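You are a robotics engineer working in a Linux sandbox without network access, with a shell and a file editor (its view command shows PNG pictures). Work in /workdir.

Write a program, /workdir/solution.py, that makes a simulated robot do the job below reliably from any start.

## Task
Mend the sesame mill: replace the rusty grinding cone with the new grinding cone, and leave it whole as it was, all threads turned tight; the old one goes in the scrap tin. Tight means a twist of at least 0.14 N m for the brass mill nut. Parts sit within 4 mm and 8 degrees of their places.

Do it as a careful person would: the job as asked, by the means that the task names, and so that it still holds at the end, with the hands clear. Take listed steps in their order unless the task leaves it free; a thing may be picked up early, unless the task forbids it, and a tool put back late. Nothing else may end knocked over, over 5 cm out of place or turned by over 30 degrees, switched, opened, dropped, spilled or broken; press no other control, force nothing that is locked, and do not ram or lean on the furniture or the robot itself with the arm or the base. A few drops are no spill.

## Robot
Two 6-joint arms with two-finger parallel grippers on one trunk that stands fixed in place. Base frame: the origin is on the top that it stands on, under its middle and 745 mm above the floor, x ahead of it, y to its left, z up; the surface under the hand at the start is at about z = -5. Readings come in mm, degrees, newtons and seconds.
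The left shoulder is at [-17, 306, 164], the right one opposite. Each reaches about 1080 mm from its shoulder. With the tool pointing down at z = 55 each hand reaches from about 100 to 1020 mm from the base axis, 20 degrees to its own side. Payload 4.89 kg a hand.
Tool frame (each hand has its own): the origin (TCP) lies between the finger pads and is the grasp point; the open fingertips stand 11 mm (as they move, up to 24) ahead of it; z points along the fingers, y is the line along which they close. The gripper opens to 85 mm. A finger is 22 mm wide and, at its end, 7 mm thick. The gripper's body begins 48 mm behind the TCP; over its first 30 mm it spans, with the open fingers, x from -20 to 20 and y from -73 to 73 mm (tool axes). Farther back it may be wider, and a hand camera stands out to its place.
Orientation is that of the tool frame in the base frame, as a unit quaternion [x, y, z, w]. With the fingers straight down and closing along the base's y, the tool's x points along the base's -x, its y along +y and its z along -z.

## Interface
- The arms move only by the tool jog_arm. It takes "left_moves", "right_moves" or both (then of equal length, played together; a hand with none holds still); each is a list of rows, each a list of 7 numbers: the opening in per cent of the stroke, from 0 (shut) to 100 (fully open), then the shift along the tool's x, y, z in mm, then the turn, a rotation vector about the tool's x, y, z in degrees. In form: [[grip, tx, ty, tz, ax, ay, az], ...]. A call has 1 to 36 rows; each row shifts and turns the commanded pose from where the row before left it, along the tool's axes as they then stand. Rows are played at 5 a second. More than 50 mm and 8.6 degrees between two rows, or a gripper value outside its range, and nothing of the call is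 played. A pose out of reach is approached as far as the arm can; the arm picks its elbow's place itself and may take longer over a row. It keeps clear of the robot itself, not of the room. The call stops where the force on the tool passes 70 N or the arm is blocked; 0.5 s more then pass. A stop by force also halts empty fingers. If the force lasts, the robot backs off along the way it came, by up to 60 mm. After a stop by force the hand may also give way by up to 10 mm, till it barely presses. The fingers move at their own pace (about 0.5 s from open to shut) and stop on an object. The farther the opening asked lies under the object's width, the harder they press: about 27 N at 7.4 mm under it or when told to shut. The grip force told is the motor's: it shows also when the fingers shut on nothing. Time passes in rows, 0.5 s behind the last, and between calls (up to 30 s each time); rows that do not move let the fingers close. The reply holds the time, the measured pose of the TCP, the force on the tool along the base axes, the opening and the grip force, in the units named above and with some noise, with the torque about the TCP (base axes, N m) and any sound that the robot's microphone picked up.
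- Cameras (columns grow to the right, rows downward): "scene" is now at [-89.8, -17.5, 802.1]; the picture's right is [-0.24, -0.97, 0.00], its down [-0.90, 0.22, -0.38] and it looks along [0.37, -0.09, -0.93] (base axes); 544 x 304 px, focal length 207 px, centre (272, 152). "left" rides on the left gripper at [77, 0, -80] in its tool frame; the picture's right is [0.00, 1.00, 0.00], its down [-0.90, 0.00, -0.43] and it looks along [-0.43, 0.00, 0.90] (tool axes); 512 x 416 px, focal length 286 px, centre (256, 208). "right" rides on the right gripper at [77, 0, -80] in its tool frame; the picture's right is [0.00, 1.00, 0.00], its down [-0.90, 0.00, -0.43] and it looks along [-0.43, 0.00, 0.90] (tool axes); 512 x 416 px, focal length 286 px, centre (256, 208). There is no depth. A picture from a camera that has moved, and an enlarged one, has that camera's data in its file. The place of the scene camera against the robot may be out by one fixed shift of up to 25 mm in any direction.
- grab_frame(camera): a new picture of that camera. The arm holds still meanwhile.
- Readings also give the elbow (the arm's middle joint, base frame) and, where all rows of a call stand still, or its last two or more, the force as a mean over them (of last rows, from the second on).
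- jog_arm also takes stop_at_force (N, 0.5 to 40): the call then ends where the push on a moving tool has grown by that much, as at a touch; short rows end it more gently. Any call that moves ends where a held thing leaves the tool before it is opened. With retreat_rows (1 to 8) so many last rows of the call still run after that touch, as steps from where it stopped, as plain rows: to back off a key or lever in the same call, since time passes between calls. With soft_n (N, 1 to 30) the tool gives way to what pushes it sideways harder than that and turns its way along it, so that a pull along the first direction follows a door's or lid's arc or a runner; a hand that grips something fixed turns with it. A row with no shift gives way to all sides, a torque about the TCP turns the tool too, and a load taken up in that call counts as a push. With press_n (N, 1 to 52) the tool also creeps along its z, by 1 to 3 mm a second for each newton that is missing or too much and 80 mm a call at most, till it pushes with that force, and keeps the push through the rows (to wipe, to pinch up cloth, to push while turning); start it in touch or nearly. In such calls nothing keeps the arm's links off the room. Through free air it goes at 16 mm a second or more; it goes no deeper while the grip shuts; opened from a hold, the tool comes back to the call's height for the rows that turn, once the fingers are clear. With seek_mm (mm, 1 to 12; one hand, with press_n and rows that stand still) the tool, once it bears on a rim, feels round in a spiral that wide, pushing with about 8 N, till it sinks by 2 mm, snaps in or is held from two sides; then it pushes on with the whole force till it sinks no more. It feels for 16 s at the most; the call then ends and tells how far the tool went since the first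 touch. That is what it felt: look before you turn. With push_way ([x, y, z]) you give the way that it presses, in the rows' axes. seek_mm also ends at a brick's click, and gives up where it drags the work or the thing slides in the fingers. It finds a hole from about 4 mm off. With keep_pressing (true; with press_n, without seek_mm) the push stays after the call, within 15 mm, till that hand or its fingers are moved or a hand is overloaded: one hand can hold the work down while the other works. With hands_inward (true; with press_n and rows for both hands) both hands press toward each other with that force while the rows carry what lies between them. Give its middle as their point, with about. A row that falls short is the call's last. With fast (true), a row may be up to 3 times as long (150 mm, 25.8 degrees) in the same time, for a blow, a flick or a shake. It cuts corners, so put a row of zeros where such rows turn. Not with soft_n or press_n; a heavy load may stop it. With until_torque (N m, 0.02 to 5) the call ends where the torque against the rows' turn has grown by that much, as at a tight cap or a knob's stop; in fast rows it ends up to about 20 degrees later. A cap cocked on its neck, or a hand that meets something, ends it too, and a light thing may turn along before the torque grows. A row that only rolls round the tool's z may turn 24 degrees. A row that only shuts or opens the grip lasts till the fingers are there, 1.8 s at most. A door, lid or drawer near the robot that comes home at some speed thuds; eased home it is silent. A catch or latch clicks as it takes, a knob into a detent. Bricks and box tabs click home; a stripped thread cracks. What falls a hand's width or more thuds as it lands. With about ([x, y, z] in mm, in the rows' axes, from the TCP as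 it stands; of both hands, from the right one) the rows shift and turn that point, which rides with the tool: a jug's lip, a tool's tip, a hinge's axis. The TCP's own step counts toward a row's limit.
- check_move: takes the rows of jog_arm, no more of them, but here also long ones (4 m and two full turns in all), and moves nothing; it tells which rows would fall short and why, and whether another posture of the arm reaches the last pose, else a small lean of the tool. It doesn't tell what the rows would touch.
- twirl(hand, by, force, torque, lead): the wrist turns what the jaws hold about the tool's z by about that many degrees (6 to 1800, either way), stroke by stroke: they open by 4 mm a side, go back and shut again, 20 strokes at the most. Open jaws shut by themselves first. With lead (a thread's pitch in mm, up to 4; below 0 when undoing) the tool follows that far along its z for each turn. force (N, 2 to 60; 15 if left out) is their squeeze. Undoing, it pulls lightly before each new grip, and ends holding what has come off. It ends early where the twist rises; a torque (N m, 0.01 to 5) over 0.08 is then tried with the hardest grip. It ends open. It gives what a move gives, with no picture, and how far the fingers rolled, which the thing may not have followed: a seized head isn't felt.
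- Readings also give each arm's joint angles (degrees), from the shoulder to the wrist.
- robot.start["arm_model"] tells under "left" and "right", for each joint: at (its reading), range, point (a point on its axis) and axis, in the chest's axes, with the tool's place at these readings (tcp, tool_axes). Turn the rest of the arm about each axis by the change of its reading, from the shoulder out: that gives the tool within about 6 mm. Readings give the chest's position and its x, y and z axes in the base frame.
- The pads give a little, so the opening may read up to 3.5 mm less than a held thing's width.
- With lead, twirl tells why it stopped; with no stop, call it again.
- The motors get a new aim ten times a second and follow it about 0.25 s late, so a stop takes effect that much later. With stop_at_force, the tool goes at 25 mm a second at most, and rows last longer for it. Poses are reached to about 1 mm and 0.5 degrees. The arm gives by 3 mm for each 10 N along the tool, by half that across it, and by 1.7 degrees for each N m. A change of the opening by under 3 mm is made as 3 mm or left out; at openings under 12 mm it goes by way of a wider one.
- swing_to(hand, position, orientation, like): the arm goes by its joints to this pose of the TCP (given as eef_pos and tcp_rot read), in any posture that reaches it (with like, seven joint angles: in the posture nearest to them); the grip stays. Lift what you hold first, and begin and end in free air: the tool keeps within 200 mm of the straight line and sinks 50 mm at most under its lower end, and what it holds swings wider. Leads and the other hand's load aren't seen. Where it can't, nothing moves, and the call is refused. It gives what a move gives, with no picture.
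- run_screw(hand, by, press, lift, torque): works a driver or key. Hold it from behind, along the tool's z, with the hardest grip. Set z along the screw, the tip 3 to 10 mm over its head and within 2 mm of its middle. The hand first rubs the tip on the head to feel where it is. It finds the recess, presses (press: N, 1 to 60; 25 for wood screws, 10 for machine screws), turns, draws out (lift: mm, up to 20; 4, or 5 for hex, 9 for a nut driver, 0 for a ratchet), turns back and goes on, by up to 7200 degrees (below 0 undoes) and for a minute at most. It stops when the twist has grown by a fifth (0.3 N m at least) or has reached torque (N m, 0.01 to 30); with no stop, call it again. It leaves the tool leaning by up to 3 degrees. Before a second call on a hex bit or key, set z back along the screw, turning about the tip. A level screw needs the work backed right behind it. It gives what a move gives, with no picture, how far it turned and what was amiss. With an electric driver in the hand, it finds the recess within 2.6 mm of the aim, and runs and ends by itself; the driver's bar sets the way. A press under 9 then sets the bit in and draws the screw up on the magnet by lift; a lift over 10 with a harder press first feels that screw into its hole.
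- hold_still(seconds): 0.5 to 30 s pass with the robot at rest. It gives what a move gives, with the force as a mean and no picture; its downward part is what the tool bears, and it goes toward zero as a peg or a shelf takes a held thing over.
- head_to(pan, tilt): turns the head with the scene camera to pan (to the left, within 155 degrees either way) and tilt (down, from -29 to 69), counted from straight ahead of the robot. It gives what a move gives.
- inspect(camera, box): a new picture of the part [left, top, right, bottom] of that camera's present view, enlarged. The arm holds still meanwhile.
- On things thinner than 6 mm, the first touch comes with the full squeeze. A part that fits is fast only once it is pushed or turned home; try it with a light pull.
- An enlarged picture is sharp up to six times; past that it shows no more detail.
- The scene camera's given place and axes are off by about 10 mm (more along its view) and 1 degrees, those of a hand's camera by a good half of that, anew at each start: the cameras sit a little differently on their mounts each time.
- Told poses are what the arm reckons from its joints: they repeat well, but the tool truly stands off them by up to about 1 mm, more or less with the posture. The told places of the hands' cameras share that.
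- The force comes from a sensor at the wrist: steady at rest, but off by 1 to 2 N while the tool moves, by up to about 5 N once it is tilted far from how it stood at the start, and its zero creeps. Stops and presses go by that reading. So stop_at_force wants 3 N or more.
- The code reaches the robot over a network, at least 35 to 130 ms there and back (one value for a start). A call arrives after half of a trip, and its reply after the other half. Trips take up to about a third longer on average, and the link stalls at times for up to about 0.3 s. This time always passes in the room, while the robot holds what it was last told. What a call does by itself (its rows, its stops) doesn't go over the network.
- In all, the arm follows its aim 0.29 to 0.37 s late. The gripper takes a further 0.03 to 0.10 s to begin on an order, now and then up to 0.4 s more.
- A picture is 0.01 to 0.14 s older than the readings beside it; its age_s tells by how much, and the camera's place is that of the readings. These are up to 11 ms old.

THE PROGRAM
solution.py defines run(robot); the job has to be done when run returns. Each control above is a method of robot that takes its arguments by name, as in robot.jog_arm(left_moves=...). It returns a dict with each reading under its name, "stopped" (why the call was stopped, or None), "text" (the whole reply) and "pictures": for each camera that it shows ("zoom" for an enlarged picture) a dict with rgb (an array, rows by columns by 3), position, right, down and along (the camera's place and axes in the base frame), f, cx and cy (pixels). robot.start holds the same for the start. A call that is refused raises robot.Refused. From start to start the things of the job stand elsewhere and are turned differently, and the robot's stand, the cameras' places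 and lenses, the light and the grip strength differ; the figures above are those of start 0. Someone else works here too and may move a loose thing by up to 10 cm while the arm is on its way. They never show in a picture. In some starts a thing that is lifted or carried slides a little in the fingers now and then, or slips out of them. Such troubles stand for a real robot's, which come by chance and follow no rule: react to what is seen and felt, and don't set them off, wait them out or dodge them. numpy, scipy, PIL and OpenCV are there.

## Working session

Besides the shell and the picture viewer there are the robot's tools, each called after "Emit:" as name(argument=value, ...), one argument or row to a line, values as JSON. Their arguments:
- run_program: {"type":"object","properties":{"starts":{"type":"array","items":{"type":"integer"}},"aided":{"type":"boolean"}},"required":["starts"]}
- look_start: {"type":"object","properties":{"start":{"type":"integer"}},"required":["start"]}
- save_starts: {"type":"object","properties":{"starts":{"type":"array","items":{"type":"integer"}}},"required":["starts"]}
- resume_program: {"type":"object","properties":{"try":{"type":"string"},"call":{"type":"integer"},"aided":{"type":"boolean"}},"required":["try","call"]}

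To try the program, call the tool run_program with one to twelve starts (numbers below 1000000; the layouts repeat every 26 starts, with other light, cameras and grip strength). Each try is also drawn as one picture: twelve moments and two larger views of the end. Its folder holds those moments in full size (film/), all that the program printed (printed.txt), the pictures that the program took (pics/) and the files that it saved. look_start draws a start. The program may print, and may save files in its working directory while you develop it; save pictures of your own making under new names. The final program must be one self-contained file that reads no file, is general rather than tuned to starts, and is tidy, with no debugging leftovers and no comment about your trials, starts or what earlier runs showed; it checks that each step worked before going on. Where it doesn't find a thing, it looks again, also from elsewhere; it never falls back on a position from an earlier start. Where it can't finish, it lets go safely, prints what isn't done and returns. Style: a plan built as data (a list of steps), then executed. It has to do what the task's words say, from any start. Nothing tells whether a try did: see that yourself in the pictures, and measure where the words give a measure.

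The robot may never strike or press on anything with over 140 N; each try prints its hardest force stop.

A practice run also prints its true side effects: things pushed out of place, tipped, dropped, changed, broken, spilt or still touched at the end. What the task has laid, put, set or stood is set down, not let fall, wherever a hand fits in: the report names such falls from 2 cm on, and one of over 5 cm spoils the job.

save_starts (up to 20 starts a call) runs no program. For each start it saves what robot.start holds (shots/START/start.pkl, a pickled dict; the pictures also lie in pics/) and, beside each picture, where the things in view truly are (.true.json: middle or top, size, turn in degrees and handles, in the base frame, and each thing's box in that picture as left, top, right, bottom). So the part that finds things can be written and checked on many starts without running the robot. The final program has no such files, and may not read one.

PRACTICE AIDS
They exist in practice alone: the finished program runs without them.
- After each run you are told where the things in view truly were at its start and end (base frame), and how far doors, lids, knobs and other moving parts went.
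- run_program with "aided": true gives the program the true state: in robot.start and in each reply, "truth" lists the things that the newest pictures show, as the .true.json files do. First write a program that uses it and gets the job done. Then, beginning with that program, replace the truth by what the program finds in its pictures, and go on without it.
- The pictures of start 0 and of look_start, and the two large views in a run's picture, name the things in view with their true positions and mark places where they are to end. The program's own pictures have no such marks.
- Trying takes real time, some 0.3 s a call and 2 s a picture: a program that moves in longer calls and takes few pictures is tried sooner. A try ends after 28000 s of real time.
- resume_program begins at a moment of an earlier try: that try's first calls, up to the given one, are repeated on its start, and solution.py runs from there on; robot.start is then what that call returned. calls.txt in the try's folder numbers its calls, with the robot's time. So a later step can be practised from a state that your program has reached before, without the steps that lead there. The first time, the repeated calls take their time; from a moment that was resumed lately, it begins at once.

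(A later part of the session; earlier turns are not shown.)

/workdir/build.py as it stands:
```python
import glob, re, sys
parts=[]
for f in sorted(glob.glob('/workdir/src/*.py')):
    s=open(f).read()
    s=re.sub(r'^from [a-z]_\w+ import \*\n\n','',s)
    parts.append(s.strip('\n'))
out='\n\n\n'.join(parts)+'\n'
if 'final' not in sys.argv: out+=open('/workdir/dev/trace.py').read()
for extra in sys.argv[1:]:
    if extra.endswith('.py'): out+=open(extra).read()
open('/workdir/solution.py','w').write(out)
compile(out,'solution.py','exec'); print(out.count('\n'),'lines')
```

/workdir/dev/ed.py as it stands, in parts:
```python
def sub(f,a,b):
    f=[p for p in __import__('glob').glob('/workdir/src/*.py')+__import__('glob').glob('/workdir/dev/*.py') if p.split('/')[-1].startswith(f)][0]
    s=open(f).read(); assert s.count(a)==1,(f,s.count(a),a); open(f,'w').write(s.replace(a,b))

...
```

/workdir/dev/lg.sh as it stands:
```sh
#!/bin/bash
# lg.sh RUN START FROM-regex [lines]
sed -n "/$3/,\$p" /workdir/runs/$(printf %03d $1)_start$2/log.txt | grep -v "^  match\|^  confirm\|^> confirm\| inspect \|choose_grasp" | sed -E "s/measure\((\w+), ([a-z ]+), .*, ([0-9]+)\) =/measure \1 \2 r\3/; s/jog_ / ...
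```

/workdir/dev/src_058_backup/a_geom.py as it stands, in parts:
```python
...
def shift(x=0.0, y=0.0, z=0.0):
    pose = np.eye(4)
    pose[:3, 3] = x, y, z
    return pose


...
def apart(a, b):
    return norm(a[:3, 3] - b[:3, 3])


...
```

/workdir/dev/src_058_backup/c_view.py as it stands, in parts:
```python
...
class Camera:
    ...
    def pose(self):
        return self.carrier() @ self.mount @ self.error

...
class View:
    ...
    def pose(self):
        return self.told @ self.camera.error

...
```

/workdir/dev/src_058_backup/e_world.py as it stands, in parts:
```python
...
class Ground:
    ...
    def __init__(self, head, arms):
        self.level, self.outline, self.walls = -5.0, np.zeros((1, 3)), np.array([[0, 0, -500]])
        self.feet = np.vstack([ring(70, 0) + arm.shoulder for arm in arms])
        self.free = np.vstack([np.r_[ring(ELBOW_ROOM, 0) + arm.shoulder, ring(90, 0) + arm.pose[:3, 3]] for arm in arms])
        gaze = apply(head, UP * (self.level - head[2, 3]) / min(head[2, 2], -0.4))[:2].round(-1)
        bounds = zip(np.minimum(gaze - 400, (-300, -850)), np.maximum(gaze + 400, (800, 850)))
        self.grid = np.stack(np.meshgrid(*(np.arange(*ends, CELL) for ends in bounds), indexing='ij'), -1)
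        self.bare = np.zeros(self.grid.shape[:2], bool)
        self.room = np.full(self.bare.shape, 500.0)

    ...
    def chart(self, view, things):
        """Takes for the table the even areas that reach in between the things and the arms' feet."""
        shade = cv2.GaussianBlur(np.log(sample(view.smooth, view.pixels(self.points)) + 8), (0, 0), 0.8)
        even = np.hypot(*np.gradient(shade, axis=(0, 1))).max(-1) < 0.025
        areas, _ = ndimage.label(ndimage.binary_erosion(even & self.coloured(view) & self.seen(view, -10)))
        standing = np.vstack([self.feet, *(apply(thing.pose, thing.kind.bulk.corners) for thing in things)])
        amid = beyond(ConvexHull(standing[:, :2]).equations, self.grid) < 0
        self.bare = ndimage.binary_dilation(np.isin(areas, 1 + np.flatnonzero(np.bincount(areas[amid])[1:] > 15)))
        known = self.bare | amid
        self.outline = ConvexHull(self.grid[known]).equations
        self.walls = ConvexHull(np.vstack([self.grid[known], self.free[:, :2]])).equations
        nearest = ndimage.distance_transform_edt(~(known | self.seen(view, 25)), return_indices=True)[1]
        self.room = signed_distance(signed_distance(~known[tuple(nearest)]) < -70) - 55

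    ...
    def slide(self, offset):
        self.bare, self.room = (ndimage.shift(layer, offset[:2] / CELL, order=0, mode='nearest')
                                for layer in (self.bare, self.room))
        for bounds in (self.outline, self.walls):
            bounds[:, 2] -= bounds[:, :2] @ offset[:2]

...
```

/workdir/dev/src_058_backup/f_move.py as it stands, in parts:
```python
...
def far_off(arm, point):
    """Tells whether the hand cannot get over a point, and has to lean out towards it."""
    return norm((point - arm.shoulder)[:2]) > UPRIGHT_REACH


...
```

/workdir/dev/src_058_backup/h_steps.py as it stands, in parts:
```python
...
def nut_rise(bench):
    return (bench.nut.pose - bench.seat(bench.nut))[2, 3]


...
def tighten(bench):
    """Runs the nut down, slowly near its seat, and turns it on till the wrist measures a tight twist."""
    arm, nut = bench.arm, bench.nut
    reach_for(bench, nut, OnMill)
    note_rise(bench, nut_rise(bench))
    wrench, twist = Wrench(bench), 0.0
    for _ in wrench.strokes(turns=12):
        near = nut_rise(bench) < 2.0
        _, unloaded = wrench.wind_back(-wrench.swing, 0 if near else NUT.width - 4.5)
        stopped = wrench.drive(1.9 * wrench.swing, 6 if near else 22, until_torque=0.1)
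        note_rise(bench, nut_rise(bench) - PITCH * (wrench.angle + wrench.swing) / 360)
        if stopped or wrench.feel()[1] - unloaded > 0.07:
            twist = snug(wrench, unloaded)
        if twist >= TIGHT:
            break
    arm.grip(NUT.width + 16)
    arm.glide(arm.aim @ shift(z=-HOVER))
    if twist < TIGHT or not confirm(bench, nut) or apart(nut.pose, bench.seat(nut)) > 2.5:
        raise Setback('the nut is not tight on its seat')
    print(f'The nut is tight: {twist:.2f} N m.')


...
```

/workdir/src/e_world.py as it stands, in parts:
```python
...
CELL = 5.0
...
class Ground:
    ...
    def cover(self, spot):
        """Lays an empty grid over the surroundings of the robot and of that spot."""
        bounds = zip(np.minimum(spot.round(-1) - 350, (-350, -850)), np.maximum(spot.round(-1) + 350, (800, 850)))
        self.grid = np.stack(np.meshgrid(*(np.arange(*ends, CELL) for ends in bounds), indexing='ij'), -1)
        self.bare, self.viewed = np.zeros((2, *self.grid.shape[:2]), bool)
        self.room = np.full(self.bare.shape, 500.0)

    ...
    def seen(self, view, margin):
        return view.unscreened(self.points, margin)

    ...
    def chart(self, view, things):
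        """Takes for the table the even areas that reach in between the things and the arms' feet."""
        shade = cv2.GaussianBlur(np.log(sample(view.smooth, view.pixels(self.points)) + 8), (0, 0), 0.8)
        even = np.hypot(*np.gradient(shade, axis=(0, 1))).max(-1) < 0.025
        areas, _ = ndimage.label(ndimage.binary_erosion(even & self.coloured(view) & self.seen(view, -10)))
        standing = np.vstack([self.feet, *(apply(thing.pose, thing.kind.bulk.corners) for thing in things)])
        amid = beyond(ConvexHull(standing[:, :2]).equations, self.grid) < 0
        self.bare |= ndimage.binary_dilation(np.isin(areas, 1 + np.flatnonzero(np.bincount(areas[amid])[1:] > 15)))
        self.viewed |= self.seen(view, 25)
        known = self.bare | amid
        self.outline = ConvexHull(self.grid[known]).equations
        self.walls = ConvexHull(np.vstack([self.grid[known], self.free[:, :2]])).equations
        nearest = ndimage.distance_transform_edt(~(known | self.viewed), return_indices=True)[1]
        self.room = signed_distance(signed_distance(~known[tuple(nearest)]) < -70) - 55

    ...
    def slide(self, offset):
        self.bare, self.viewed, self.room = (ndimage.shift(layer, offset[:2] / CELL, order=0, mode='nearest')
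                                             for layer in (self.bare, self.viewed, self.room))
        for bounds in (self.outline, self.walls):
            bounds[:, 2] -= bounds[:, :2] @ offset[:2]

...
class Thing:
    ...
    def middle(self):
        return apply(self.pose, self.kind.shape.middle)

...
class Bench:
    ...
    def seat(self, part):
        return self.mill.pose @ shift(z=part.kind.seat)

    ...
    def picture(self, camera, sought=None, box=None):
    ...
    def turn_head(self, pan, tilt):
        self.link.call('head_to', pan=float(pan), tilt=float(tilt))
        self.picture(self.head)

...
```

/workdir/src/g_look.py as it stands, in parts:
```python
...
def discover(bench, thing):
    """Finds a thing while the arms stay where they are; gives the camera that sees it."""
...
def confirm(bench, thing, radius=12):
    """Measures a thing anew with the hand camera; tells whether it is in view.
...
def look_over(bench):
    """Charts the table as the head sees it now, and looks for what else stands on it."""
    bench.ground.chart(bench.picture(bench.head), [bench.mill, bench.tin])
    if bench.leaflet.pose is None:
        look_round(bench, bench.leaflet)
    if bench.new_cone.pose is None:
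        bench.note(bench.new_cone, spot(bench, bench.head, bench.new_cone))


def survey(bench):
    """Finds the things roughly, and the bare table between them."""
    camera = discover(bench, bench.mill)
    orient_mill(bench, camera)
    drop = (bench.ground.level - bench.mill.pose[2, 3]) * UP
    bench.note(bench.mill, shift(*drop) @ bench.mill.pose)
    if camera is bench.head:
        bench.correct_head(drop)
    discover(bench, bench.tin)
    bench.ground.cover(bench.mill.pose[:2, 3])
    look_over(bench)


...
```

```bash
cd /workdir && python build.py
```

```text
2218 lines
```

Emit:
run_program(
  starts=[104,156,182,286],
  aided=true,
)

```text
start 104: the program ran to its end; ended at 1129 s after 389 calls; force stops 0; side effects: none; picture: runs/059_start104/film.png
truly, at the start (base frame, mm): sesame mill middle [168.0, 1456.0, 97.0], turned -91.0 degrees; mill crank middle [167.0, 1413.0, 185.0], turned -91.0 degrees; scrap tin top [117.0, 1172.0, 1.0], turned -127.0 degrees; seeder cover middle [308.0, 85.0, 10.0], turned -90.0 degrees; bean seeder leaflet middle [561.0, -172.0, 130.0], turned -90.0 degrees; seed brush middle [164.0, 97.0, 10.0], turned -90.0 degrees; seed roller middle [163.0, 11.0, 10.0], turned -90.0 degrees
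truly, at the end (base frame, mm): seed roller middle [163.0, 11.0, 10.0], turned -90.0 degrees; seed brush middle [164.0, 97.0, 10.0], turned -90.0 degrees; seeder cover middle [308.0, 85.0, 10.0], turned -90.0 degrees; seeder drum middle [272.0, -170.0, 25.0], turned -90.0 degrees
Setback: the new cone is nowhere to be seen.
Setback: the hand has no room to look at the mill.
Setback: the new cone is nowhere to be seen.
Setback: the hand has no room to look at the mill.
Setback: the new cone is nowhere to be seen.
Setback: the hand has no room to look at the mill.
Setback: the new cone is nowhere to be seen.
Setback: the hand has no room to look at the mill.
Setback: the new cone is nowhere to be seen.
Setback: the hand has no room to look at the mill.
Not done: have the new cone standing ready; unscrew the nut and lay it aside; lift off the
calls 389 cpu 854

start 156: the program ran to its end; ended at 950 s after 376 calls; force stops 0; side effects: none; picture: runs/059_start156/film.png
truly, at the start (base frame, mm): sesame mill middle [168.0, 1456.0, 96.0], turned -91.0 degrees; new grinding cone middle [389.0, 1381.0, 47.0], turned 110.0 degrees; mill crank middle [167.0, 1413.0, 184.0], turned -91.0 degrees; scrap tin top [117.0, 1172.0, 1.0], turned -127.0 degrees; seeder cover middle [308.0, 85.0, 10.0], turned -90.0 degrees; shed crock middle [598.0, 828.0, 72.0], turned -90.0 degrees; bean seeder leaflet middle [561.0, -172.0, 129.0], turned -90.0 degrees
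truly, at the end (base frame, mm): sesame mill middle [168.0, 1456.0, 96.0], turned -91.0 degrees; mill crank middle [167.0, 1413.0, 184.0], turned -91.0 degrees; seed roller middle [163.0, 11.0, 10.0], turned -90.0 degrees; seed brush middle [164.0, 97.0, 10.0], turned -90.0 degrees; seeder cover middle [308.0, 85.0, 10.0], turned -90.0 degrees; seeder drum middle [272.0, -170.0, 24.0], turned -90.0 degrees
Setback: the new cone is nowhere to be seen.
Setback: the hand has no room to look at the mill.
Setback: the new cone is nowhere to be seen.
Setback: the hand has no room to look at the mill.
Setback: the new cone is nowhere to be seen.
Setback: the hand has no room to look at the mill.
Setback: the new cone is nowhere to be seen.
Setback: the hand has no room to look at the mill.
Setback: the new cone is nowhere to be seen.
Setback: the hand has no room to look at the mill.
Not done: have the new cone standing ready; unscrew the nut and lay it aside; lift off the
calls 376 cpu 684

start 182: the program ran to its end; ended at 2107 s after 1360 calls; force stops 0; side effects: none; picture: runs/059_start182/film.png
truly, at the start (base frame, mm): sesame mill middle [168.0, 1456.0, 97.0], turned -91.0 degrees; new grinding cone middle [389.0, 1381.0, 48.0], turned 110.0 degrees; mill crank middle [167.0, 1413.0, 185.0], turned -91.0 degrees; scrap tin top [117.0, 1172.0, 2.0], turned -127.0 degrees; shed crock middle [598.0, 828.0, 73.0], turned -90.0 degrees; bean seeder leaflet middle [561.0, -172.0, 130.0], turned -90.0 degrees; seeder cover middle [308.0, 85.0, 11.0], turned -90.0 degrees
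truly, at the end (base frame, mm): sesame mill middle [168.0, 1456.0, 97.0], turned -92.0 degrees; new grinding cone middle [169.0, 1456.0, 131.0], turned 88.0 degrees; mill crank middle [167.0, 1412.0, 185.0], turned -92.0 degrees; brass mill nut middle [168.0, 1456.0, 190.0], turned -113.0 degrees; rusty grinding cone middle [105.0, 1166.0, 52.0], turned -67.0 degrees; scrap tin top [117.0, 1172.0, 2.0], turned -127.0 degrees; scrap tin middle [117.0, 1172.0, 13.0], turned -127.0 degrees; bean seeder leaflet middle [561.0, -172.0, 130.0], turned -90.0 degrees; seeder cover middle [308.0, 85.0, 11.0], turned -90.0 degrees
Setback: stopped in row 5 (left hand): the held thing left the tool; the commanded pose is now the measured one.
The nut is tight: 0.28 N m.
calls 1360 cpu 268

start 286: the program ran to its end; ended at 2106 s after 1375 calls; force stops 0; side effects: none; picture: runs/059_start286/film.png
truly, at the start (base frame, mm): sesame mill middle [168.0, 1456.0, 99.0], turned -91.0 degrees; new grinding cone middle [389.0, 1381.0, 49.0], turned 110.0 degrees; mill crank middle [167.0, 1413.0, 187.0], turned -91.0 degrees; scrap tin top [117.0, 1172.0, 3.0], turned -127.0 degrees; bean seeder leaflet middle [561.0, -172.0, 132.0], turned -90.0 degrees; seeder cover middle [308.0, 85.0, 12.0], turned -90.0 degrees
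truly, at the end (base frame, mm): sesame mill middle [168.0, 1456.0, 99.0], turned -92.0 degrees; new grinding cone middle [168.0, 1456.0, 133.0], turned 89.0 degrees; mill crank middle [168.0, 1412.0, 187.0], turned -91.0 degrees; brass mill nut middle [168.0, 1456.0, 191.0], turned -81.0 degrees; rusty grinding cone middle [120.0, 1185.0, 53.0], turned -97.0 degrees; scrap tin top [117.0, 1172.0, 3.0], turned -127.0 degrees; scrap tin middle [117.0, 1172.0, 14.0], turned -127.0 degrees; bean seeder leaflet middle [561.0, -172.0, 132.0], turned -90.0 degrees; seeder cover middle [308.0, 85.0, 12.0], turned -90.0 degrees
Setback: the nut is not tight on its seat.
The nut is tight: 0.21 N m.
calls 1375 cpu 216
```

```bash
cd /workdir && grep -n "spot(\|^## \|^> travel\|^> find" runs/059_start104/log.txt | sed -E 's/(travel\(\([^)]*\)).*/\1/' | head -60 | cut -c1-110; ls runs/059_start104/pics/*scene.png | head -20 | xargs -n1 basename | tr '\n' ' '
```

```text
14:  spot(scene, mill) = (138.52 1478.59 14.92 y89.6 t0.0)
31:  spot(scene, scrap tin) = (92.57 1193.05 -5.00 y55.0 t0.0)
46:  spot(scene, leaflet) = None
62:  spot(scene, leaflet) = None
79:  spot(scene, leaflet) = None
106:  spot(scene, new cone) = None
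107:## Done: find the mill and the scrap tin.
111:> travel((147.91 1300.48 297.59 y-87.0 t132.0)
116:> travel((109.22 1333.35 285.10 y-122.3 t139.0)
120:> travel((150.20 1268.56 204.05 y-31.3 t109.8)
124:> travel((169.15 1325.10 248.14 y35.4 t132.0)
128:> travel((179.71 1328.36 255.20 y-32.9 t132.0)
133:> travel((171.00 1321.48 248.82 y-144.7 t132.0)
137:> travel((163.77 1328.05 256.08 y148.1 t132.0)
159:  spot(scene, leaflet) = None
175:  spot(scene, leaflet) = None
191:  spot(scene, leaflet) = None
218:  spot(scene, new cone) = None
219:## Done: measure the mill.
220:> find(new cone)
221:> travel((121.56 1171.35 300.00 y155.6 t180.0)
239:  spot(left, new cone) = None
264:  spot(scene, new cone) = None
265:> travel((150.00 1200.00 300.00 y153.3 t180.0)
273:  spot(left, new cone) = None
274:> travel((150.00 1000.00 300.00 y154.4 t180.0)
292:  spot(left, new cone) = None
293:> travel((36.89 1244.74 258.23 y-87.4 t150.0)
301:  spot(left, new cone) = None
326:  spot(scene, new cone) = None
327:> travel((150.00 800.00 300.00 y-83.2 t180.0)
345:  spot(left, new cone) = None
346:> travel((150.00 600.00 300.00 y-74.8 t180.0)
370:  spot(left, new cone) = None
371:> travel((260.00 400.00 300.00 y126.2 t180.0)
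376:  spot(left, new cone) = None
401:  spot(scene, new cone) = None
402:> travel((150.00 90.00 300.00 y38.3 t180.0)
406:  spot(left, new cone) = None
407:> travel((150.00 0.00 300.00 y30.3 t180.0)
410:  spot(left, new cone) = None
411:## Setback: the new cone is nowhere to be seen.
413:## Setback: the hand has no room to look at the mill.
415:> find(new cone)
416:> travel((121.56 1171.35 300.00 y-174.4 t180.0)
440:  spot(left, new cone) = None
465:  spot(scene, new cone) = None
466:> travel((150.00 1200.00 300.00 y-176.7 t180.0)
484:  spot(left, new cone) = None
485:> travel((150.00 1000.00 300.00 y-175.6 t180.0)
498:  spot(left, new cone) = None
499:> travel((36.89 1244.74 258.23 y-87.4 t150.0)
507:  spot(left, new cone) = None
532:  spot(scene, new cone) = None
533:> travel((150.00 800.00 300.00 y-83.2 t180.0)
556:  spot(left, new cone) = None
557:> travel((150.00 600.00 300.00 y-74.8 t180.0)
575:  spot(left, new cone) = None
576:> travel((260.00 400.00 300.00 y126.2 t180.0)
580:  spot(left, new cone) = None
000_scene.png 001_scene.png 004_scene.png 009_scene.png 010_scene.png 017_scene.png 018_scene.png 025_scene.png 026_scene.png 033_scene.png 066_scene.png 067_scene.png 074_scene.png 075_scene.png 082_scene.png 083_scene.png 090_scene.png 
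```

```bash
cd /workdir && ls runs/059_start104/pics/ | grep left.png | head -4; python - <<'EOF'
from PIL import Image
import glob
d='/workdir/runs/059_start104/pics/'
W=Image.new('RGB',(1088+512,608))
W.paste(Image.open(d+'066_scene.png').convert('RGB').resize((1088,608)),(0,0))
W.paste(Image.open(sorted(glob.glob(d+'*_left.png'))[1]).convert('RGB'),(1088,0))
W.save('/tmp/m.png')
EOF
```

```text
000_left.png
103_left.png
121_left.png
124_left.png
```

View /tmp/m.png

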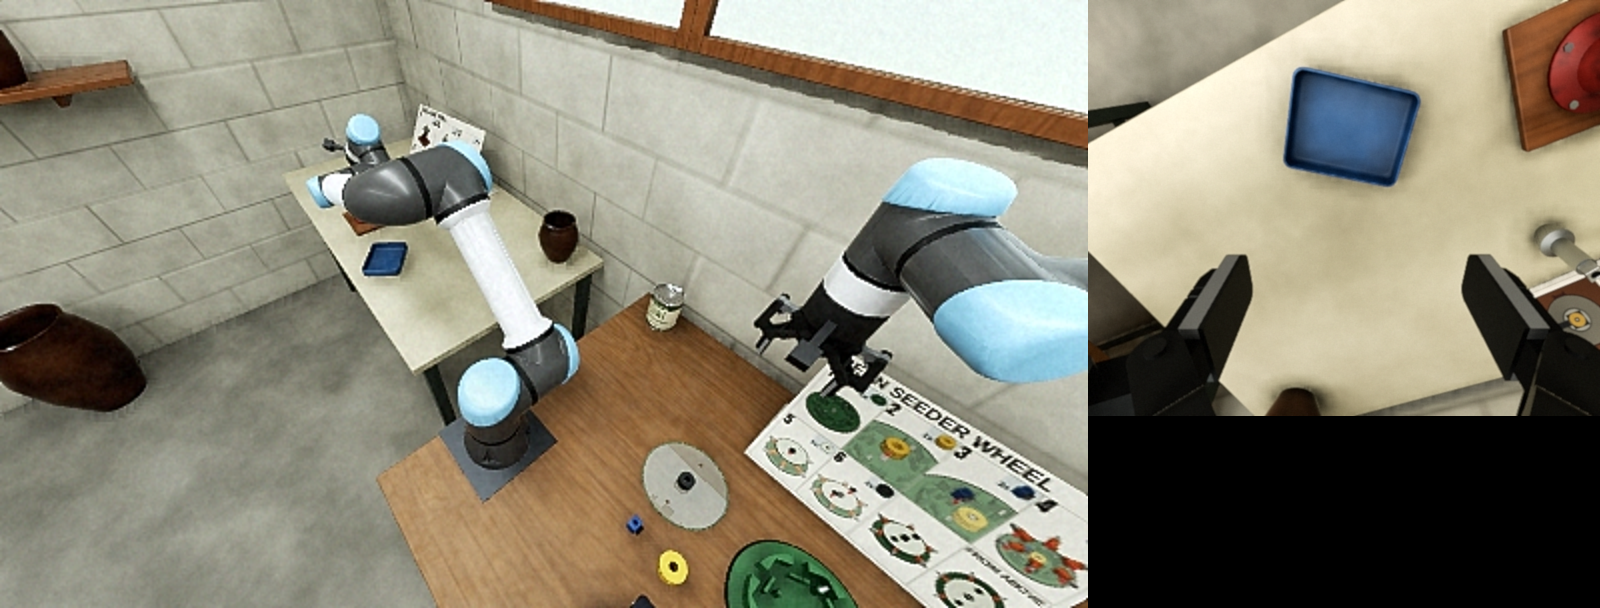

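```bash
cd /workdir && for s in 286 182 156; do echo == $s; grep -n "spot(\|^## " runs/059_start$s/log.txt | head -12 | cut -c1-100; done; grep -n "Setback" -B14 runs/059_start286/log.txt | grep -v TRUE | cut -c1-170
```

```text
== 286
13:  spot(scene, mill) = (149.49 1447.17 8.07 y89.9 t0.0)
21:  spot(scene, scrap tin) = (104.17 1164.91 -5.00 y54.3 t0.0)
36:  spot(scene, leaflet) = None
49:  spot(scene, leaflet) = None
65:  spot(scene, leaflet) = None
82:  spot(scene, new cone) = None
83:## Done: find the mill and the scrap tin.
135:  spot(scene, leaflet) = None
148:  spot(scene, leaflet) = None
164:  spot(scene, leaflet) = None
176:  spot(scene, new cone) = None
177:## Done: measure the mill.
== 182
14:  spot(scene, mill) = (157.58 1480.63 28.35 y88.4 t0.0)
22:  spot(scene, scrap tin) = (105.29 1194.76 -5.00 y53.4 t0.0)
37:  spot(scene, leaflet) = None
47:  spot(scene, leaflet) = None
63:  spot(scene, leaflet) = None
90:  spot(scene, new cone) = None
91:## Done: find the mill and the scrap tin.
143:  spot(scene, leaflet) = None
150:  spot(scene, leaflet) = None
166:  spot(scene, leaflet) = None
188:  spot(scene, new cone) = None
189:## Done: measure the mill.
== 156
14:  spot(scene, mill) = (174.77 1456.57 26.94 y88.0 t0.0)
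22:  spot(scene, scrap tin) = (122.44 1171.09 -5.00 y53.6 t0.0)
37:  spot(scene, leaflet) = None
47:  spot(scene, leaflet) = None
63:  spot(scene, leaflet) = None
90:  spot(scene, new cone) = None
91:## Done: find the mill and the scrap tin.
142:  spot(scene, leaflet) = None
152:  spot(scene, leaflet) = None
168:  spot(scene, leaflet) = None
195:  spot(scene, new cone) = None
196:## Done: measure the mill.
2135-> find(mill)
2136-> travel((292.26 1258.54 221.09 y-88.5 t138.0))
2137-     #1301 t1999.1 jog_ l16 g54  [292.1, 1258.7, 221.5] F[-1.3, 1.0, -0.9] M[-0.04, -0.16, -0.11] w45.9 f0.1 r7.4  
2138-     #1302 grab_frame {'camera': 'left'} 
2139-     #1303 inspect {'camera': 'left', 'box': [144, 29, 512, 328]} 
2140-  match(., [(167.63 1457.04 -1.86 y0.0 t0.0) ..24], 35, [10 ..6]) = [(166.39 1457.07 -1.86 y87.8 t0.0), 0.60]
2141-  measure(left, mill, [(167.63 1457.04 -1.86 y0.0 t0.0) ..24], 35) = [(166.39 1457.07 -1.86 y87.8 t0.0), 0.60]
2142-  spot(left, mill) = (166.39 1457.07 -1.86 y87.8 t0.0)
2143-> travel((159.05 1391.78 262.25 y-97.7 t131.9))
2144-     #1304 t2004.7 jog_ l16 g54  [158.9, 1391.7, 262.5] F[-1.6, 1.2, -0.6] M[-0.09, -0.2, -0.2] w45.9 f0.0 r-8.1  
2145-     #1305 inspect {'camera': 'left', 'box': [215, 153, 300, 222]} 
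2146-  match(., [(166.39 1457.08 182.60 y-92.2 t0.0)], 4, [5 ..6]) = [(167.44 1454.38 182.66 y-90.9 t0.0), 0.88]
2147-  measure(left, nut, [(166.39 1457.08 182.60 y-92.2 t0.0)], 4) = [(167.44 1454.38 182.66 y-90.9 t0.0), 0.88]
2148-  confirm(nut) = True
2149:## Setback: the nut is not tight on its seat.
```

```bash
cd /workdir && cp dev/src_058_backup/g_look.py src/g_look.py && cat > /tmp/e.py <<'EOF'
import sys; sys.path.insert(0,'dev')
from ed import *
sub('e_', '''        self.bare, self.viewed, self.room = (ndimage.shift(layer, offset[:2] / CELL, order=0, mode='nearest')
                                             for layer in (self.bare, self.viewed, self.room))''', '''        self.bare, self.room = (ndimage.shift(layer, offset[:2] / CELL, order=0, mode='nearest')
                                for layer in (self.bare, self.room))''')
sub('e_', '''        self.bare, self.viewed = np.zeros((2, *self.grid.shape[:2]), bool)
''', '''        self.bare = np.zeros(self.grid.shape[:2], bool)
''')
sub('e_', '''        self.bare |= ndimage.binary_dilation(np.isin(areas, 1 + np.flatnonzero(np.bincount(areas[amid])[1:] > 15)))
        self.viewed |= self.seen(view, 25)
''', '''        self.bare = ndimage.binary_dilation(np.isin(areas, 1 + np.flatnonzero(np.bincount(areas[amid])[1:] > 15)))
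''')
sub('e_', "~(known | self.viewed)", "~(known | self.seen(view, 25))")
sub('g_', '''    """Finds the things roughly, and the bare table between them."""
    camera = discover(bench, bench.mill)
''', '''    """Finds the things roughly, and the bare table between them; the head turns to a mill that stands far off."""
    camera = discover(bench, bench.mill)
    if all(far_off(arm, bench.mill.middle) for arm in (bench.arm, bench.idle)):
        x, y, z = bench.mill.middle
        bench.turn_head(*np.degrees([np.arctan2(y, x), np.arctan2(bench.head.pose[2, 3] - z, np.hypot(x, y))]))
        camera = discover(bench, bench.mill)
''')
sub('g_', '''    bench.ground.chart(bench.picture(bench.head), [bench.mill, bench.tin])
''', '''    bench.ground.cover(bench.mill.middle[:2])
    bench.ground.chart(bench.picture(bench.head), [bench.mill, bench.tin])
''')
sub('h_', "not confirm(bench, nut) or apart(nut.pose, bench.seat(nut)) > 2.5:", "not confirm(bench, nut) or abs(nut_rise(bench)) > 2.5:")
EOF
python /tmp/e.py; diff src/e_world.py dev/src_058_backup/e_world.py; python build.py
```

```text
7d6
< REACH = 1100.0
20a20
>     Its grid covers the robot's surroundings and those of the spot that the head looks at.
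24c24
<     def __init__(self, arms):
---
>     def __init__(self, head, arms):
28,32c28,29
<         self.cover(np.zeros(2))
< 
<     def cover(self, spot):
<         """Lays an empty grid over the surroundings of the robot and of that spot."""
<         bounds = zip(np.minimum(spot.round(-1) - 350, (-350, -850)), np.maximum(spot.round(-1) + 350, (800, 850)))
---
>         gaze = apply(head, UP * (self.level - head[2, 3]) / min(head[2, 2], -0.4))[:2].round(-1)
>         bounds = zip(np.minimum(gaze - 400, (-300, -850)), np.maximum(gaze + 400, (800, 850)))
75,76c72,73
<         """How likely a thing is to be met at these spots: only within reach, and most within the table's outline."""
<         within = norm(spots[..., None, :2] - self.feet[:, :2]).min(-1) < REACH
---
>         """How likely a thing is to be met at these spots: most within the table's outline."""
>         within = ((spots[..., :2] > self.grid[0, 0]) & (spots[..., :2] < self.grid[-1, -1])).all(-1)
112c109
<         self.ground = Ground((self.arm, self.idle))
---
>         self.ground = Ground(self.head.pose, (self.arm, self.idle))
2212 lines
```

Emit:
run_program(
  starts=[104,156,26],
  aided=true,
)

```text
start 104: the program ran to its end; ended at 1708 s after 968 calls; force stops 0; side effects: none; picture: runs/060_start104/film.png
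truly, at the start (base frame, mm): sesame mill middle [168.0, 1456.0, 97.0], turned -91.0 degrees; mill crank middle [167.0, 1413.0, 185.0], turned -91.0 degrees; scrap tin top [117.0, 1172.0, 1.0], turned -127.0 degrees; seeder cover middle [308.0, 85.0, 10.0], turned -90.0 degrees; bean seeder leaflet middle [561.0, -172.0, 130.0], turned -90.0 degrees; seed brush middle [164.0, 97.0, 10.0], turned -90.0 degrees; seed roller middle [163.0, 11.0, 10.0], turned -90.0 degrees
truly, at the end (base frame, mm): sesame mill middle [168.0, 1456.0, 97.0], turned -91.0 degrees; new grinding cone middle [169.0, 1456.0, 130.0], turned 88.0 degrees; mill crank middle [168.0, 1412.0, 185.0], turned -92.0 degrees; brass mill nut middle [168.0, 1456.0, 195.0], turned -175.0 degrees; scrap tin top [117.0, 1172.0, 1.0], turned -127.0 degrees; scrap tin middle [117.0, 1172.0, 12.0], turned -127.0 degrees; seeder cover middle [308.0, 85.0, 10.0], turned -90.0 degrees; bean seeder leaflet middle [561.0, -172.0, 130.0], turned -90.0 degrees
Setback: the fingers did not close on the nut as they should.
Setback: the nut is not tight on its seat.
Setback: the nut is not tight on its seat.
Setback: the nut is not tight on its seat.
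Setback: the nut is not tight on its seat.
Setback: the nut is not tight on its seat.
Setback: the nut is not tight on its seat.
Setback: the nut is not tight on its seat.
Setback: the nut is not tight on its seat.
Setback: the nut is not tight on its seat.
Setback: the nut is not tight on its seat.
Not done: turn the nut tight; see that the rusty cone is still in the scrap tin; take the 
calls 968 cpu 296

start 156: the program ran to its end; ended at 1483 s after 838 calls; force stops 0; side effects: none; picture: runs/060_start156/film.png
truly, at the start (base frame, mm): sesame mill middle [168.0, 1456.0, 96.0], turned -91.0 degrees; new grinding cone middle [389.0, 1381.0, 47.0], turned 110.0 degrees; mill crank middle [167.0, 1413.0, 184.0], turned -91.0 degrees; scrap tin top [117.0, 1172.0, 1.0], turned -127.0 degrees; seeder cover middle [308.0, 85.0, 10.0], turned -90.0 degrees; shed crock middle [598.0, 828.0, 72.0], turned -90.0 degrees; bean seeder leaflet middle [561.0, -172.0, 129.0], turned -90.0 degrees
truly, at the end (base frame, mm): sesame mill middle [166.0, 1463.0, 96.0], turned -90.0 degrees; new grinding cone middle [166.0, 1463.0, 130.0], turned 91.0 degrees; mill crank middle [166.0, 1419.0, 184.0], turned -89.0 degrees; brass mill nut middle [166.0, 1463.0, 196.0], turned -69.0 degrees; rusty grinding cone middle [106.0, 1166.0, 51.0], turned -66.0 degrees; scrap tin top [117.0, 1172.0, 1.0], turned -127.0 degrees; scrap tin middle [117.0, 1172.0, 12.0], turned -127.0 degrees; sesame mill leaflet middle [562.0, 1511.0, 129.0], turned -82.0 degrees
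Setback: the new cone is nowhere to be seen.
Setback: the hand has no room to look at the mill.
Setback: the nut has slipped out of the fingers.
Setback: the hand has no room to set the nut down.
Setback: the hand has no room to take the nut.
Setback: the hand has no room to look at the mill.
Setback: the hand has no room to take the nut.
Setback: the hand has no room to look at the mill.
Setback: the hand has no room to take the nut.
Setback: the hand has no room to look at the mill.
Setback: the hand has no room to take the nut.
Setback: the hand has no room to look at the mill.
Setback: the hand has no room to take the nut.
Setback: the hand has no room to look at the mill.
Not done: turn the nut tight; see that the rusty cone is still in the scrap tin; take the 
calls 838 cpu 363

start 26: the program ran to its end; ended at 1902 s after 1242 calls; force stops 0; side effects: none; picture: runs/060_start26/film.png
truly, at the start (base frame, mm): sesame mill middle [168.0, 1456.0, 98.0], turned -91.0 degrees; new grinding cone middle [389.0, 1381.0, 48.0], turned 110.0 degrees; mill crank middle [167.0, 1413.0, 186.0], turned -91.0 degrees; scrap tin top [117.0, 1172.0, 2.0], turned -127.0 degrees; seeder cover middle [308.0, 85.0, 11.0], turned -90.0 degrees; bean seeder leaflet middle [561.0, -172.0, 131.0], turned -90.0 degrees; seeder drum middle [272.0, -170.0, 26.0], turned -90.0 degrees; shed crock middle [598.0, 828.0, 74.0], turned -90.0 degrees
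truly, at the end (base frame, mm): sesame mill middle [168.0, 1456.0, 98.0], turned -92.0 degrees; new grinding cone middle [168.0, 1455.0, 131.0], turned 89.0 degrees; mill crank middle [167.0, 1412.0, 186.0], turned -91.0 degrees; brass mill nut middle [168.0, 1456.0, 190.0], turned -39.0 degrees; rusty grinding cone middle [129.0, 1179.0, 52.0], turned -97.0 degrees; scrap tin top [117.0, 1172.0, 2.0], turned -127.0 degrees; seeder cover middle [308.0, 85.0, 11.0], turned -90.0 degrees; bean seeder leaflet middle [561.0, -172.0, 131.0], turned -90.0 degrees; scrap tin middle [117.0, 1172.0, 13.0], turned -127.0 degrees; seeder drum middle [272.0, -170.0, 26.0], turned -90.0 degrees
The nut is tight: 0.23 N m.
calls 1242 cpu 204
```

```bash
cd /workdir && dev/lg.sh 60 104 "Done: set the nut" 75 150 | grep -v "TRUE \(new\|mill\|ses\|scr\)"
```

```text
## Done: set the nut on the spindle.
> reach_for(nut,on the mill)
> travel((163.69 1391.47 268.97 y-93.0 t132.0)
 #722 t1260.5 l2 g52  [163.4,1391.7,269.5] F[1.0,-2.9,0.5] M[0.34,0.07,0.05] w45.6 f0.1 r-3.9  
> find(mill)
> travel((293.41 1259.50 219.96 y-88.6 t138.0)
 #723 t1264.4 l15 g52  [293.4,1259.6,220.5] F[0.5,-2.9,0.8] M[0.33,0.02,0.0] w45.6 f0.0 r7.6  
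 #724 grab_frame {'camera': 'left'} 
 measure left mill r35 [(167.53 1458.21 -2.99 y87.4 t0.0),0.58]
 spot(left,mill) = (167.53 1458.21 -2.99 y87.4 t0.0)
> travel((163.62 1391.53 269.11 y-93.0 t132.0)
 #726 t1268.5 l8 g52  [163.2,1391.2,268.8] F[0.6,-3.4,0.9] M[0.35,0.04,0.0] w45.6 f0.0 r-3.9  
 measure left nut r4 [(167.22 1455.98 188.97 y-27.1 t0.0),0.87]
> travel((163.57 1391.43 268.68 y-93.2 t132.0)
 #728 t1271.3 l2 g52  [163.4,1391.1,268.8] F[0.7,-3.6,0.4] M[0.41,0.06,0.04] w45.6 f0.1 r-4.3  
 #729 t1275.3 l4 g52 {S} [167.5,1450.7,214.7] F[0.6,-3.5,0.7] M[0.39,0.03,0.02] w45.6 f0.0 r-4.0  
 reach_for(nut,on the mill) = [(4.24 -7.35 27.40 y-60.0 t135.0) ..4]
 #730 t1276.6 l2 g48  [167.6,1450.7,214.8] F[0.9,-3.2,0.5] M[0.37,0.06,0.05] w41.5 f0.1 r-3.9  
 #731 t1277.9 l2 g48  [168.2,1451.1,215.7] F[0.7,-3.0,1.1] M[0.28,0.03,-0.06] w41.5 f0.1 r9.0  
 #732 t1278.9 l1 g48  [168.5,1452.7,214.2] F[0.4,-3.0,0.4] M[0.35,-0.02,-0.09] w41.5 f0.1 r9.0  
 #733 t1280.2 l3 g48  [168.4,1452.7,214.6] F[0.2,-2.8,0.7] M[0.32,-0.04,-0.09] w41.5 f0.1 r9.0  
 #734 t1281.6 l2 g30  [167.4,1452.6,214.6] F[-2.3,-2.6,0.4] M[0.38,0.16,-0.08] w29.2 f17.6 r9.1  
 TRUE brass mill nut ([168.0,1456.0,197.0],-86.0,0)
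 #735 t1283.4 l5 g30 {'until_torque': 0.1} [165.2,1452.8,215.0] F[-2.0,-2.7,1.9] M[0.39,0.11,0.19] w29.2 f17.5 r-23.1  
 TRUE brass mill nut ([168.0,1456.0,197.0],-125.0,0)
 #736 t1284.7 l3 g30  [165.2,1452.8,215.0] F[-2.6,-2.6,2.0] M[0.38,0.11,0.18] w29.2 f17.1 r-23.1  
 #737 t1285.7 l1 g30  [165.1,1453.1,215.0] F[-1.1,-5.7,1.5] M[0.29,0.15,0.2] w29.2 f16.8 r-25.9  
 TRUE brass mill nut ([168.0,1456.0,197.0],-129.0,0)
 #738 t1287.0 l3 g30  [165.2,1453.1,215.0] F[-0.1,-1.6,3.2] M[0.38,0.11,0.12] w29.2 f17.6 r-25.5  
 #739 t1288.4 l2 g54  [164.7,1453.2,215.0] F[0.5,-3.0,0.2] M[0.37,0.04,0.14] w46.2 f0.0 r-25.4  
 #740 t1290.0 l4 g54  [137.2,1401.0,268.0] F[1.0,-2.7,0.1] M[0.37,0.11,0.16] w46.2 f0.0 r-27.4  
> find(mill)
> travel((292.63 1260.61 219.96 y-88.5 t138.0)
 #741 t1293.8 l14 g54  [292.4,1261.4,219.8] F[0.1,-2.7,0.6] M[0.32,-0.01,-0.07] w46.2 f0.0 r7.4  
 #742 grab_frame {'camera': 'left'} 
 measure left mill r35 [(168.28 1457.11 -2.99 y88.8 t0.0),0.60]
 measure left mill r35 [(168.03 1457.23 -2.99 y89.0 t0.0),0.59]
 spot(left,mill) = (168.28 1457.11 -2.99 y88.8 t0.0)
> travel((137.13 1400.71 268.19 y-118.1 t131.9)
 #745 t1300.4 l14 g54  [136.9,1400.6,268.2] F[0.5,-3.3,0.2] M[0.39,0.07,0.14] w46.2 f0.0 r-27.7  
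 measure left nut r4 [(167.07 1455.79 189.27 y-83.9 t0.0),0.87]
## Setback: the nut is not tight on its seat.
> recover()
> reach_for(nut,on the mill)
> travel((137.21 1398.45 268.98 y-117.5 t132.0)
 #747 t1303.5 l2 g44  [137.7,1398.7,269.1] F[0.3,-2.5,0.1] M[0.33,0.04,0.09] w37.1 f0.1 r-27.2  
> find(mill)
> travel((293.25 1259.43 219.96 y-88.6 t138.0)
 #748 t1307.2 l13 g44  [294.0,1259.2,219.9] F[0.3,-2.7,0.7] M[0.31,0.02,-0.05] w37.1 f0.0 r7.6  
 #749 grab_frame {'camera': 'left'} 
 measure left mill r35 [(167.62 1458.29 -2.99 y87.4 t0.0),0.58]
 spot(left,mill) = (167.62 1458.29 -2.99 y87.4 t0.0)
> travel((137.34 1398.51 269.01 y-117.5 t132.0)
 #751 t1312.6 l14 g44  [137.2,1399.0,268.0] F[0.4,-2.8,-0.1] M[0.37,0.03,0.1] w37.1 f0.1 r-27.2  
 measure left nut r4 [(166.77 1455.82 189.35 y-74.8 t0.0),0.87]
> travel((136.93 1398.47 269.06 y-117.5 t132.0)
 #753 t1315.6 l2 g52  [137.2,1399.0,269.4] F[0.2,-3.0,0.2] M[0.37,0.02,0.08] w44.5 f0.1 r-27.2  
 #754 t1319.5 l4 g52 {S} [164.7,1450.5,214.9] F[0.4,-3.4,0.3] M[0.41,0.04,0.14] w44.5 f0.0 r-25.2  
 reach_for(nut,on the mill) = [(7.35 -4.24 27.40 y-30.0 t135.0) ..4]
 #755 t1320.7 l2 g48  [164.2,1450.7,215.7] F[0.1,-2.9,0.3] M[0.33,0.03,0.09] w41.1 f0.0 r-25.2  
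 #756 t1322.8 l6 g48  [167.5,1449.8,216.4] F[0.3,-3.1,0.6] M[0.33,-0.01,-0.11] w41.1 f0.0 r9.2  
 #757 t1323.8 l1 g48  [168.7,1453.3,214.3] F[0.6,-3.3,0.8] M[0.35,-0.01,-0.07] w41.1 f0.1 r9.3  
 #758 t1325.2 l3 g48  [168.7,1453.3,214.3] F[0.4,-3.1,0.8] M[0.32,-0.03,-0.09] w41.1 f0.1 r9.3  
 #759 t1326.5 l2 g30  [167.1,1453.1,214.3] F[-2.2,-3.0,1.0] M[0.29,-0.01,-0.1] w29.2 f17.4 r9.2  
 TRUE brass mill nut ([168.0,1456.0,197.0],-131.0,0)
 #760 t1329.5 l5 g30 {'until_torque': 0.1} [165.7,1453.5,214.6] F[0.6,-2.2,2.9] M[0.38,0.1,0.13] w29.2 f18.0 r-23.0  
 TRUE brass mill nut ([168.0,1456.0,196.0],-172.0,0)
 #761 t1330.9 l3 g30  [165.7,1453.5,214.6] F[0.5,-2.4,2.8] M[0.38,0.08,0.13] w29.2 f17.9 r-23.0  
 #762 t1331.8 l1 g30  [165.6,1453.6,214.6] F[1.4,-2.4,3.1] M[0.34,0.07,0.18] w29.2 f18.2 r-25.4  
 TRUE brass mill nut ([168.0,1456.0,196.0],-175.0,0)
 #763 t1333.2 l3 g30  [165.6,1453.6,214.6] F[1.0,-2.6,3.1] M[0.36,0.06,0.18] w29.2 f17.7 r-25.5  
 #764 t1334.6 l2 g54  [164.2,1453.5,213.8] F[0.7,-3.2,0.2] M[0.38,0.08,0.16] w46.2 f0.1 r-25.5  
 #765 t1336.1 l4 g54  [137.0,1401.6,267.9] F[0.6,-2.9,0.2] M[0.36,0.07,0.13] w46.2 f0.0 r-27.4  
> find(mill)
> travel((292.71 1260.68 219.96 y-88.5 t138.0)
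```

```bash
cd /workdir && grep -n "TRUE sesame mill (\|^## " runs/060_start156/log.txt | cut -c1-100 | head -40
```

```text
2:          TRUE sesame mill ([168.0, 1456.0, 96.0], -91.0, 0)
82:## Done: find the mill and the scrap tin.
120:## Done: measure the mill.
454:## Setback: the new cone is nowhere to be seen.
456:## Setback: the hand has no room to look at the mill.
484:## Done: have the new cone standing ready.
822:          TRUE sesame mill ([168.0, 1458.0, 150.0], -91.0, 2)
826:## Setback: the nut has slipped out of the fingers.
831:          TRUE sesame mill ([168.0, 1458.0, 151.0], -91.0, 2)
835:          TRUE sesame mill ([167.0, 1458.0, 151.0], -91.0, 2)
840:          TRUE sesame mill ([168.0, 1458.0, 148.0], -91.0, 2)
846:          TRUE sesame mill ([168.0, 1458.0, 145.0], -91.0, 2)
852:          TRUE sesame mill ([167.0, 1459.0, 142.0], -91.0, 2)
858:          TRUE sesame mill ([168.0, 1459.0, 139.0], -91.0, 2)
864:          TRUE sesame mill ([167.0, 1458.0, 136.0], -91.0, 2)
871:          TRUE sesame mill ([167.0, 1459.0, 132.0], -91.0, 2)
878:          TRUE sesame mill ([167.0, 1459.0, 130.0], -91.0, 2)
885:          TRUE sesame mill ([167.0, 1459.0, 127.0], -91.0, 2)
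891:          TRUE sesame mill ([168.0, 1459.0, 125.0], -90.0, 2)
896:          TRUE sesame mill ([168.0, 1459.0, 124.0], -90.0, 2)
901:          TRUE sesame mill ([167.0, 1459.0, 120.0], -90.0, 2)
906:          TRUE sesame mill ([167.0, 1459.0, 121.0], -90.0, 2)
909:          TRUE sesame mill ([168.0, 1459.0, 118.0], -90.0, 2)
915:          TRUE sesame mill ([167.0, 1459.0, 115.0], -90.0, 2)
924:          TRUE sesame mill ([168.0, 1459.0, 112.0], -90.0, 2)
932:          TRUE sesame mill ([168.0, 1459.0, 109.0], -90.0, 2)
938:          TRUE sesame mill ([168.0, 1459.0, 105.0], -90.0, 2)
944:          TRUE sesame mill ([167.0, 1459.0, 102.0], -90.0, 2)
949:          TRUE sesame mill ([168.0, 1459.0, 103.0], -90.0, 3)
952:          TRUE sesame mill ([167.0, 1460.0, 100.0], -90.0, 2)
957:          TRUE sesame mill ([167.0, 1459.0, 100.0], -90.0, 2)
959:          TRUE sesame mill ([167.0, 1460.0, 100.0], -90.0, 2)
963:          TRUE sesame mill ([167.0, 1459.0, 100.0], -90.0, 2)
967:          TRUE sesame mill ([167.0, 1460.0, 100.0], -90.0, 2)
971:          TRUE sesame mill ([167.0, 1460.0, 99.0], -90.0, 2)
976:          TRUE sesame mill ([166.0, 1460.0, 99.0], -90.0, 2)
980:          TRUE sesame mill ([166.0, 1463.0, 96.0], -90.0, 0)
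1339:## Setback: the hand has no room to set the nut down.
1374:## Done: unscrew the nut and lay it aside.
1435:## Done: lift off the crank and lay it aside.
```

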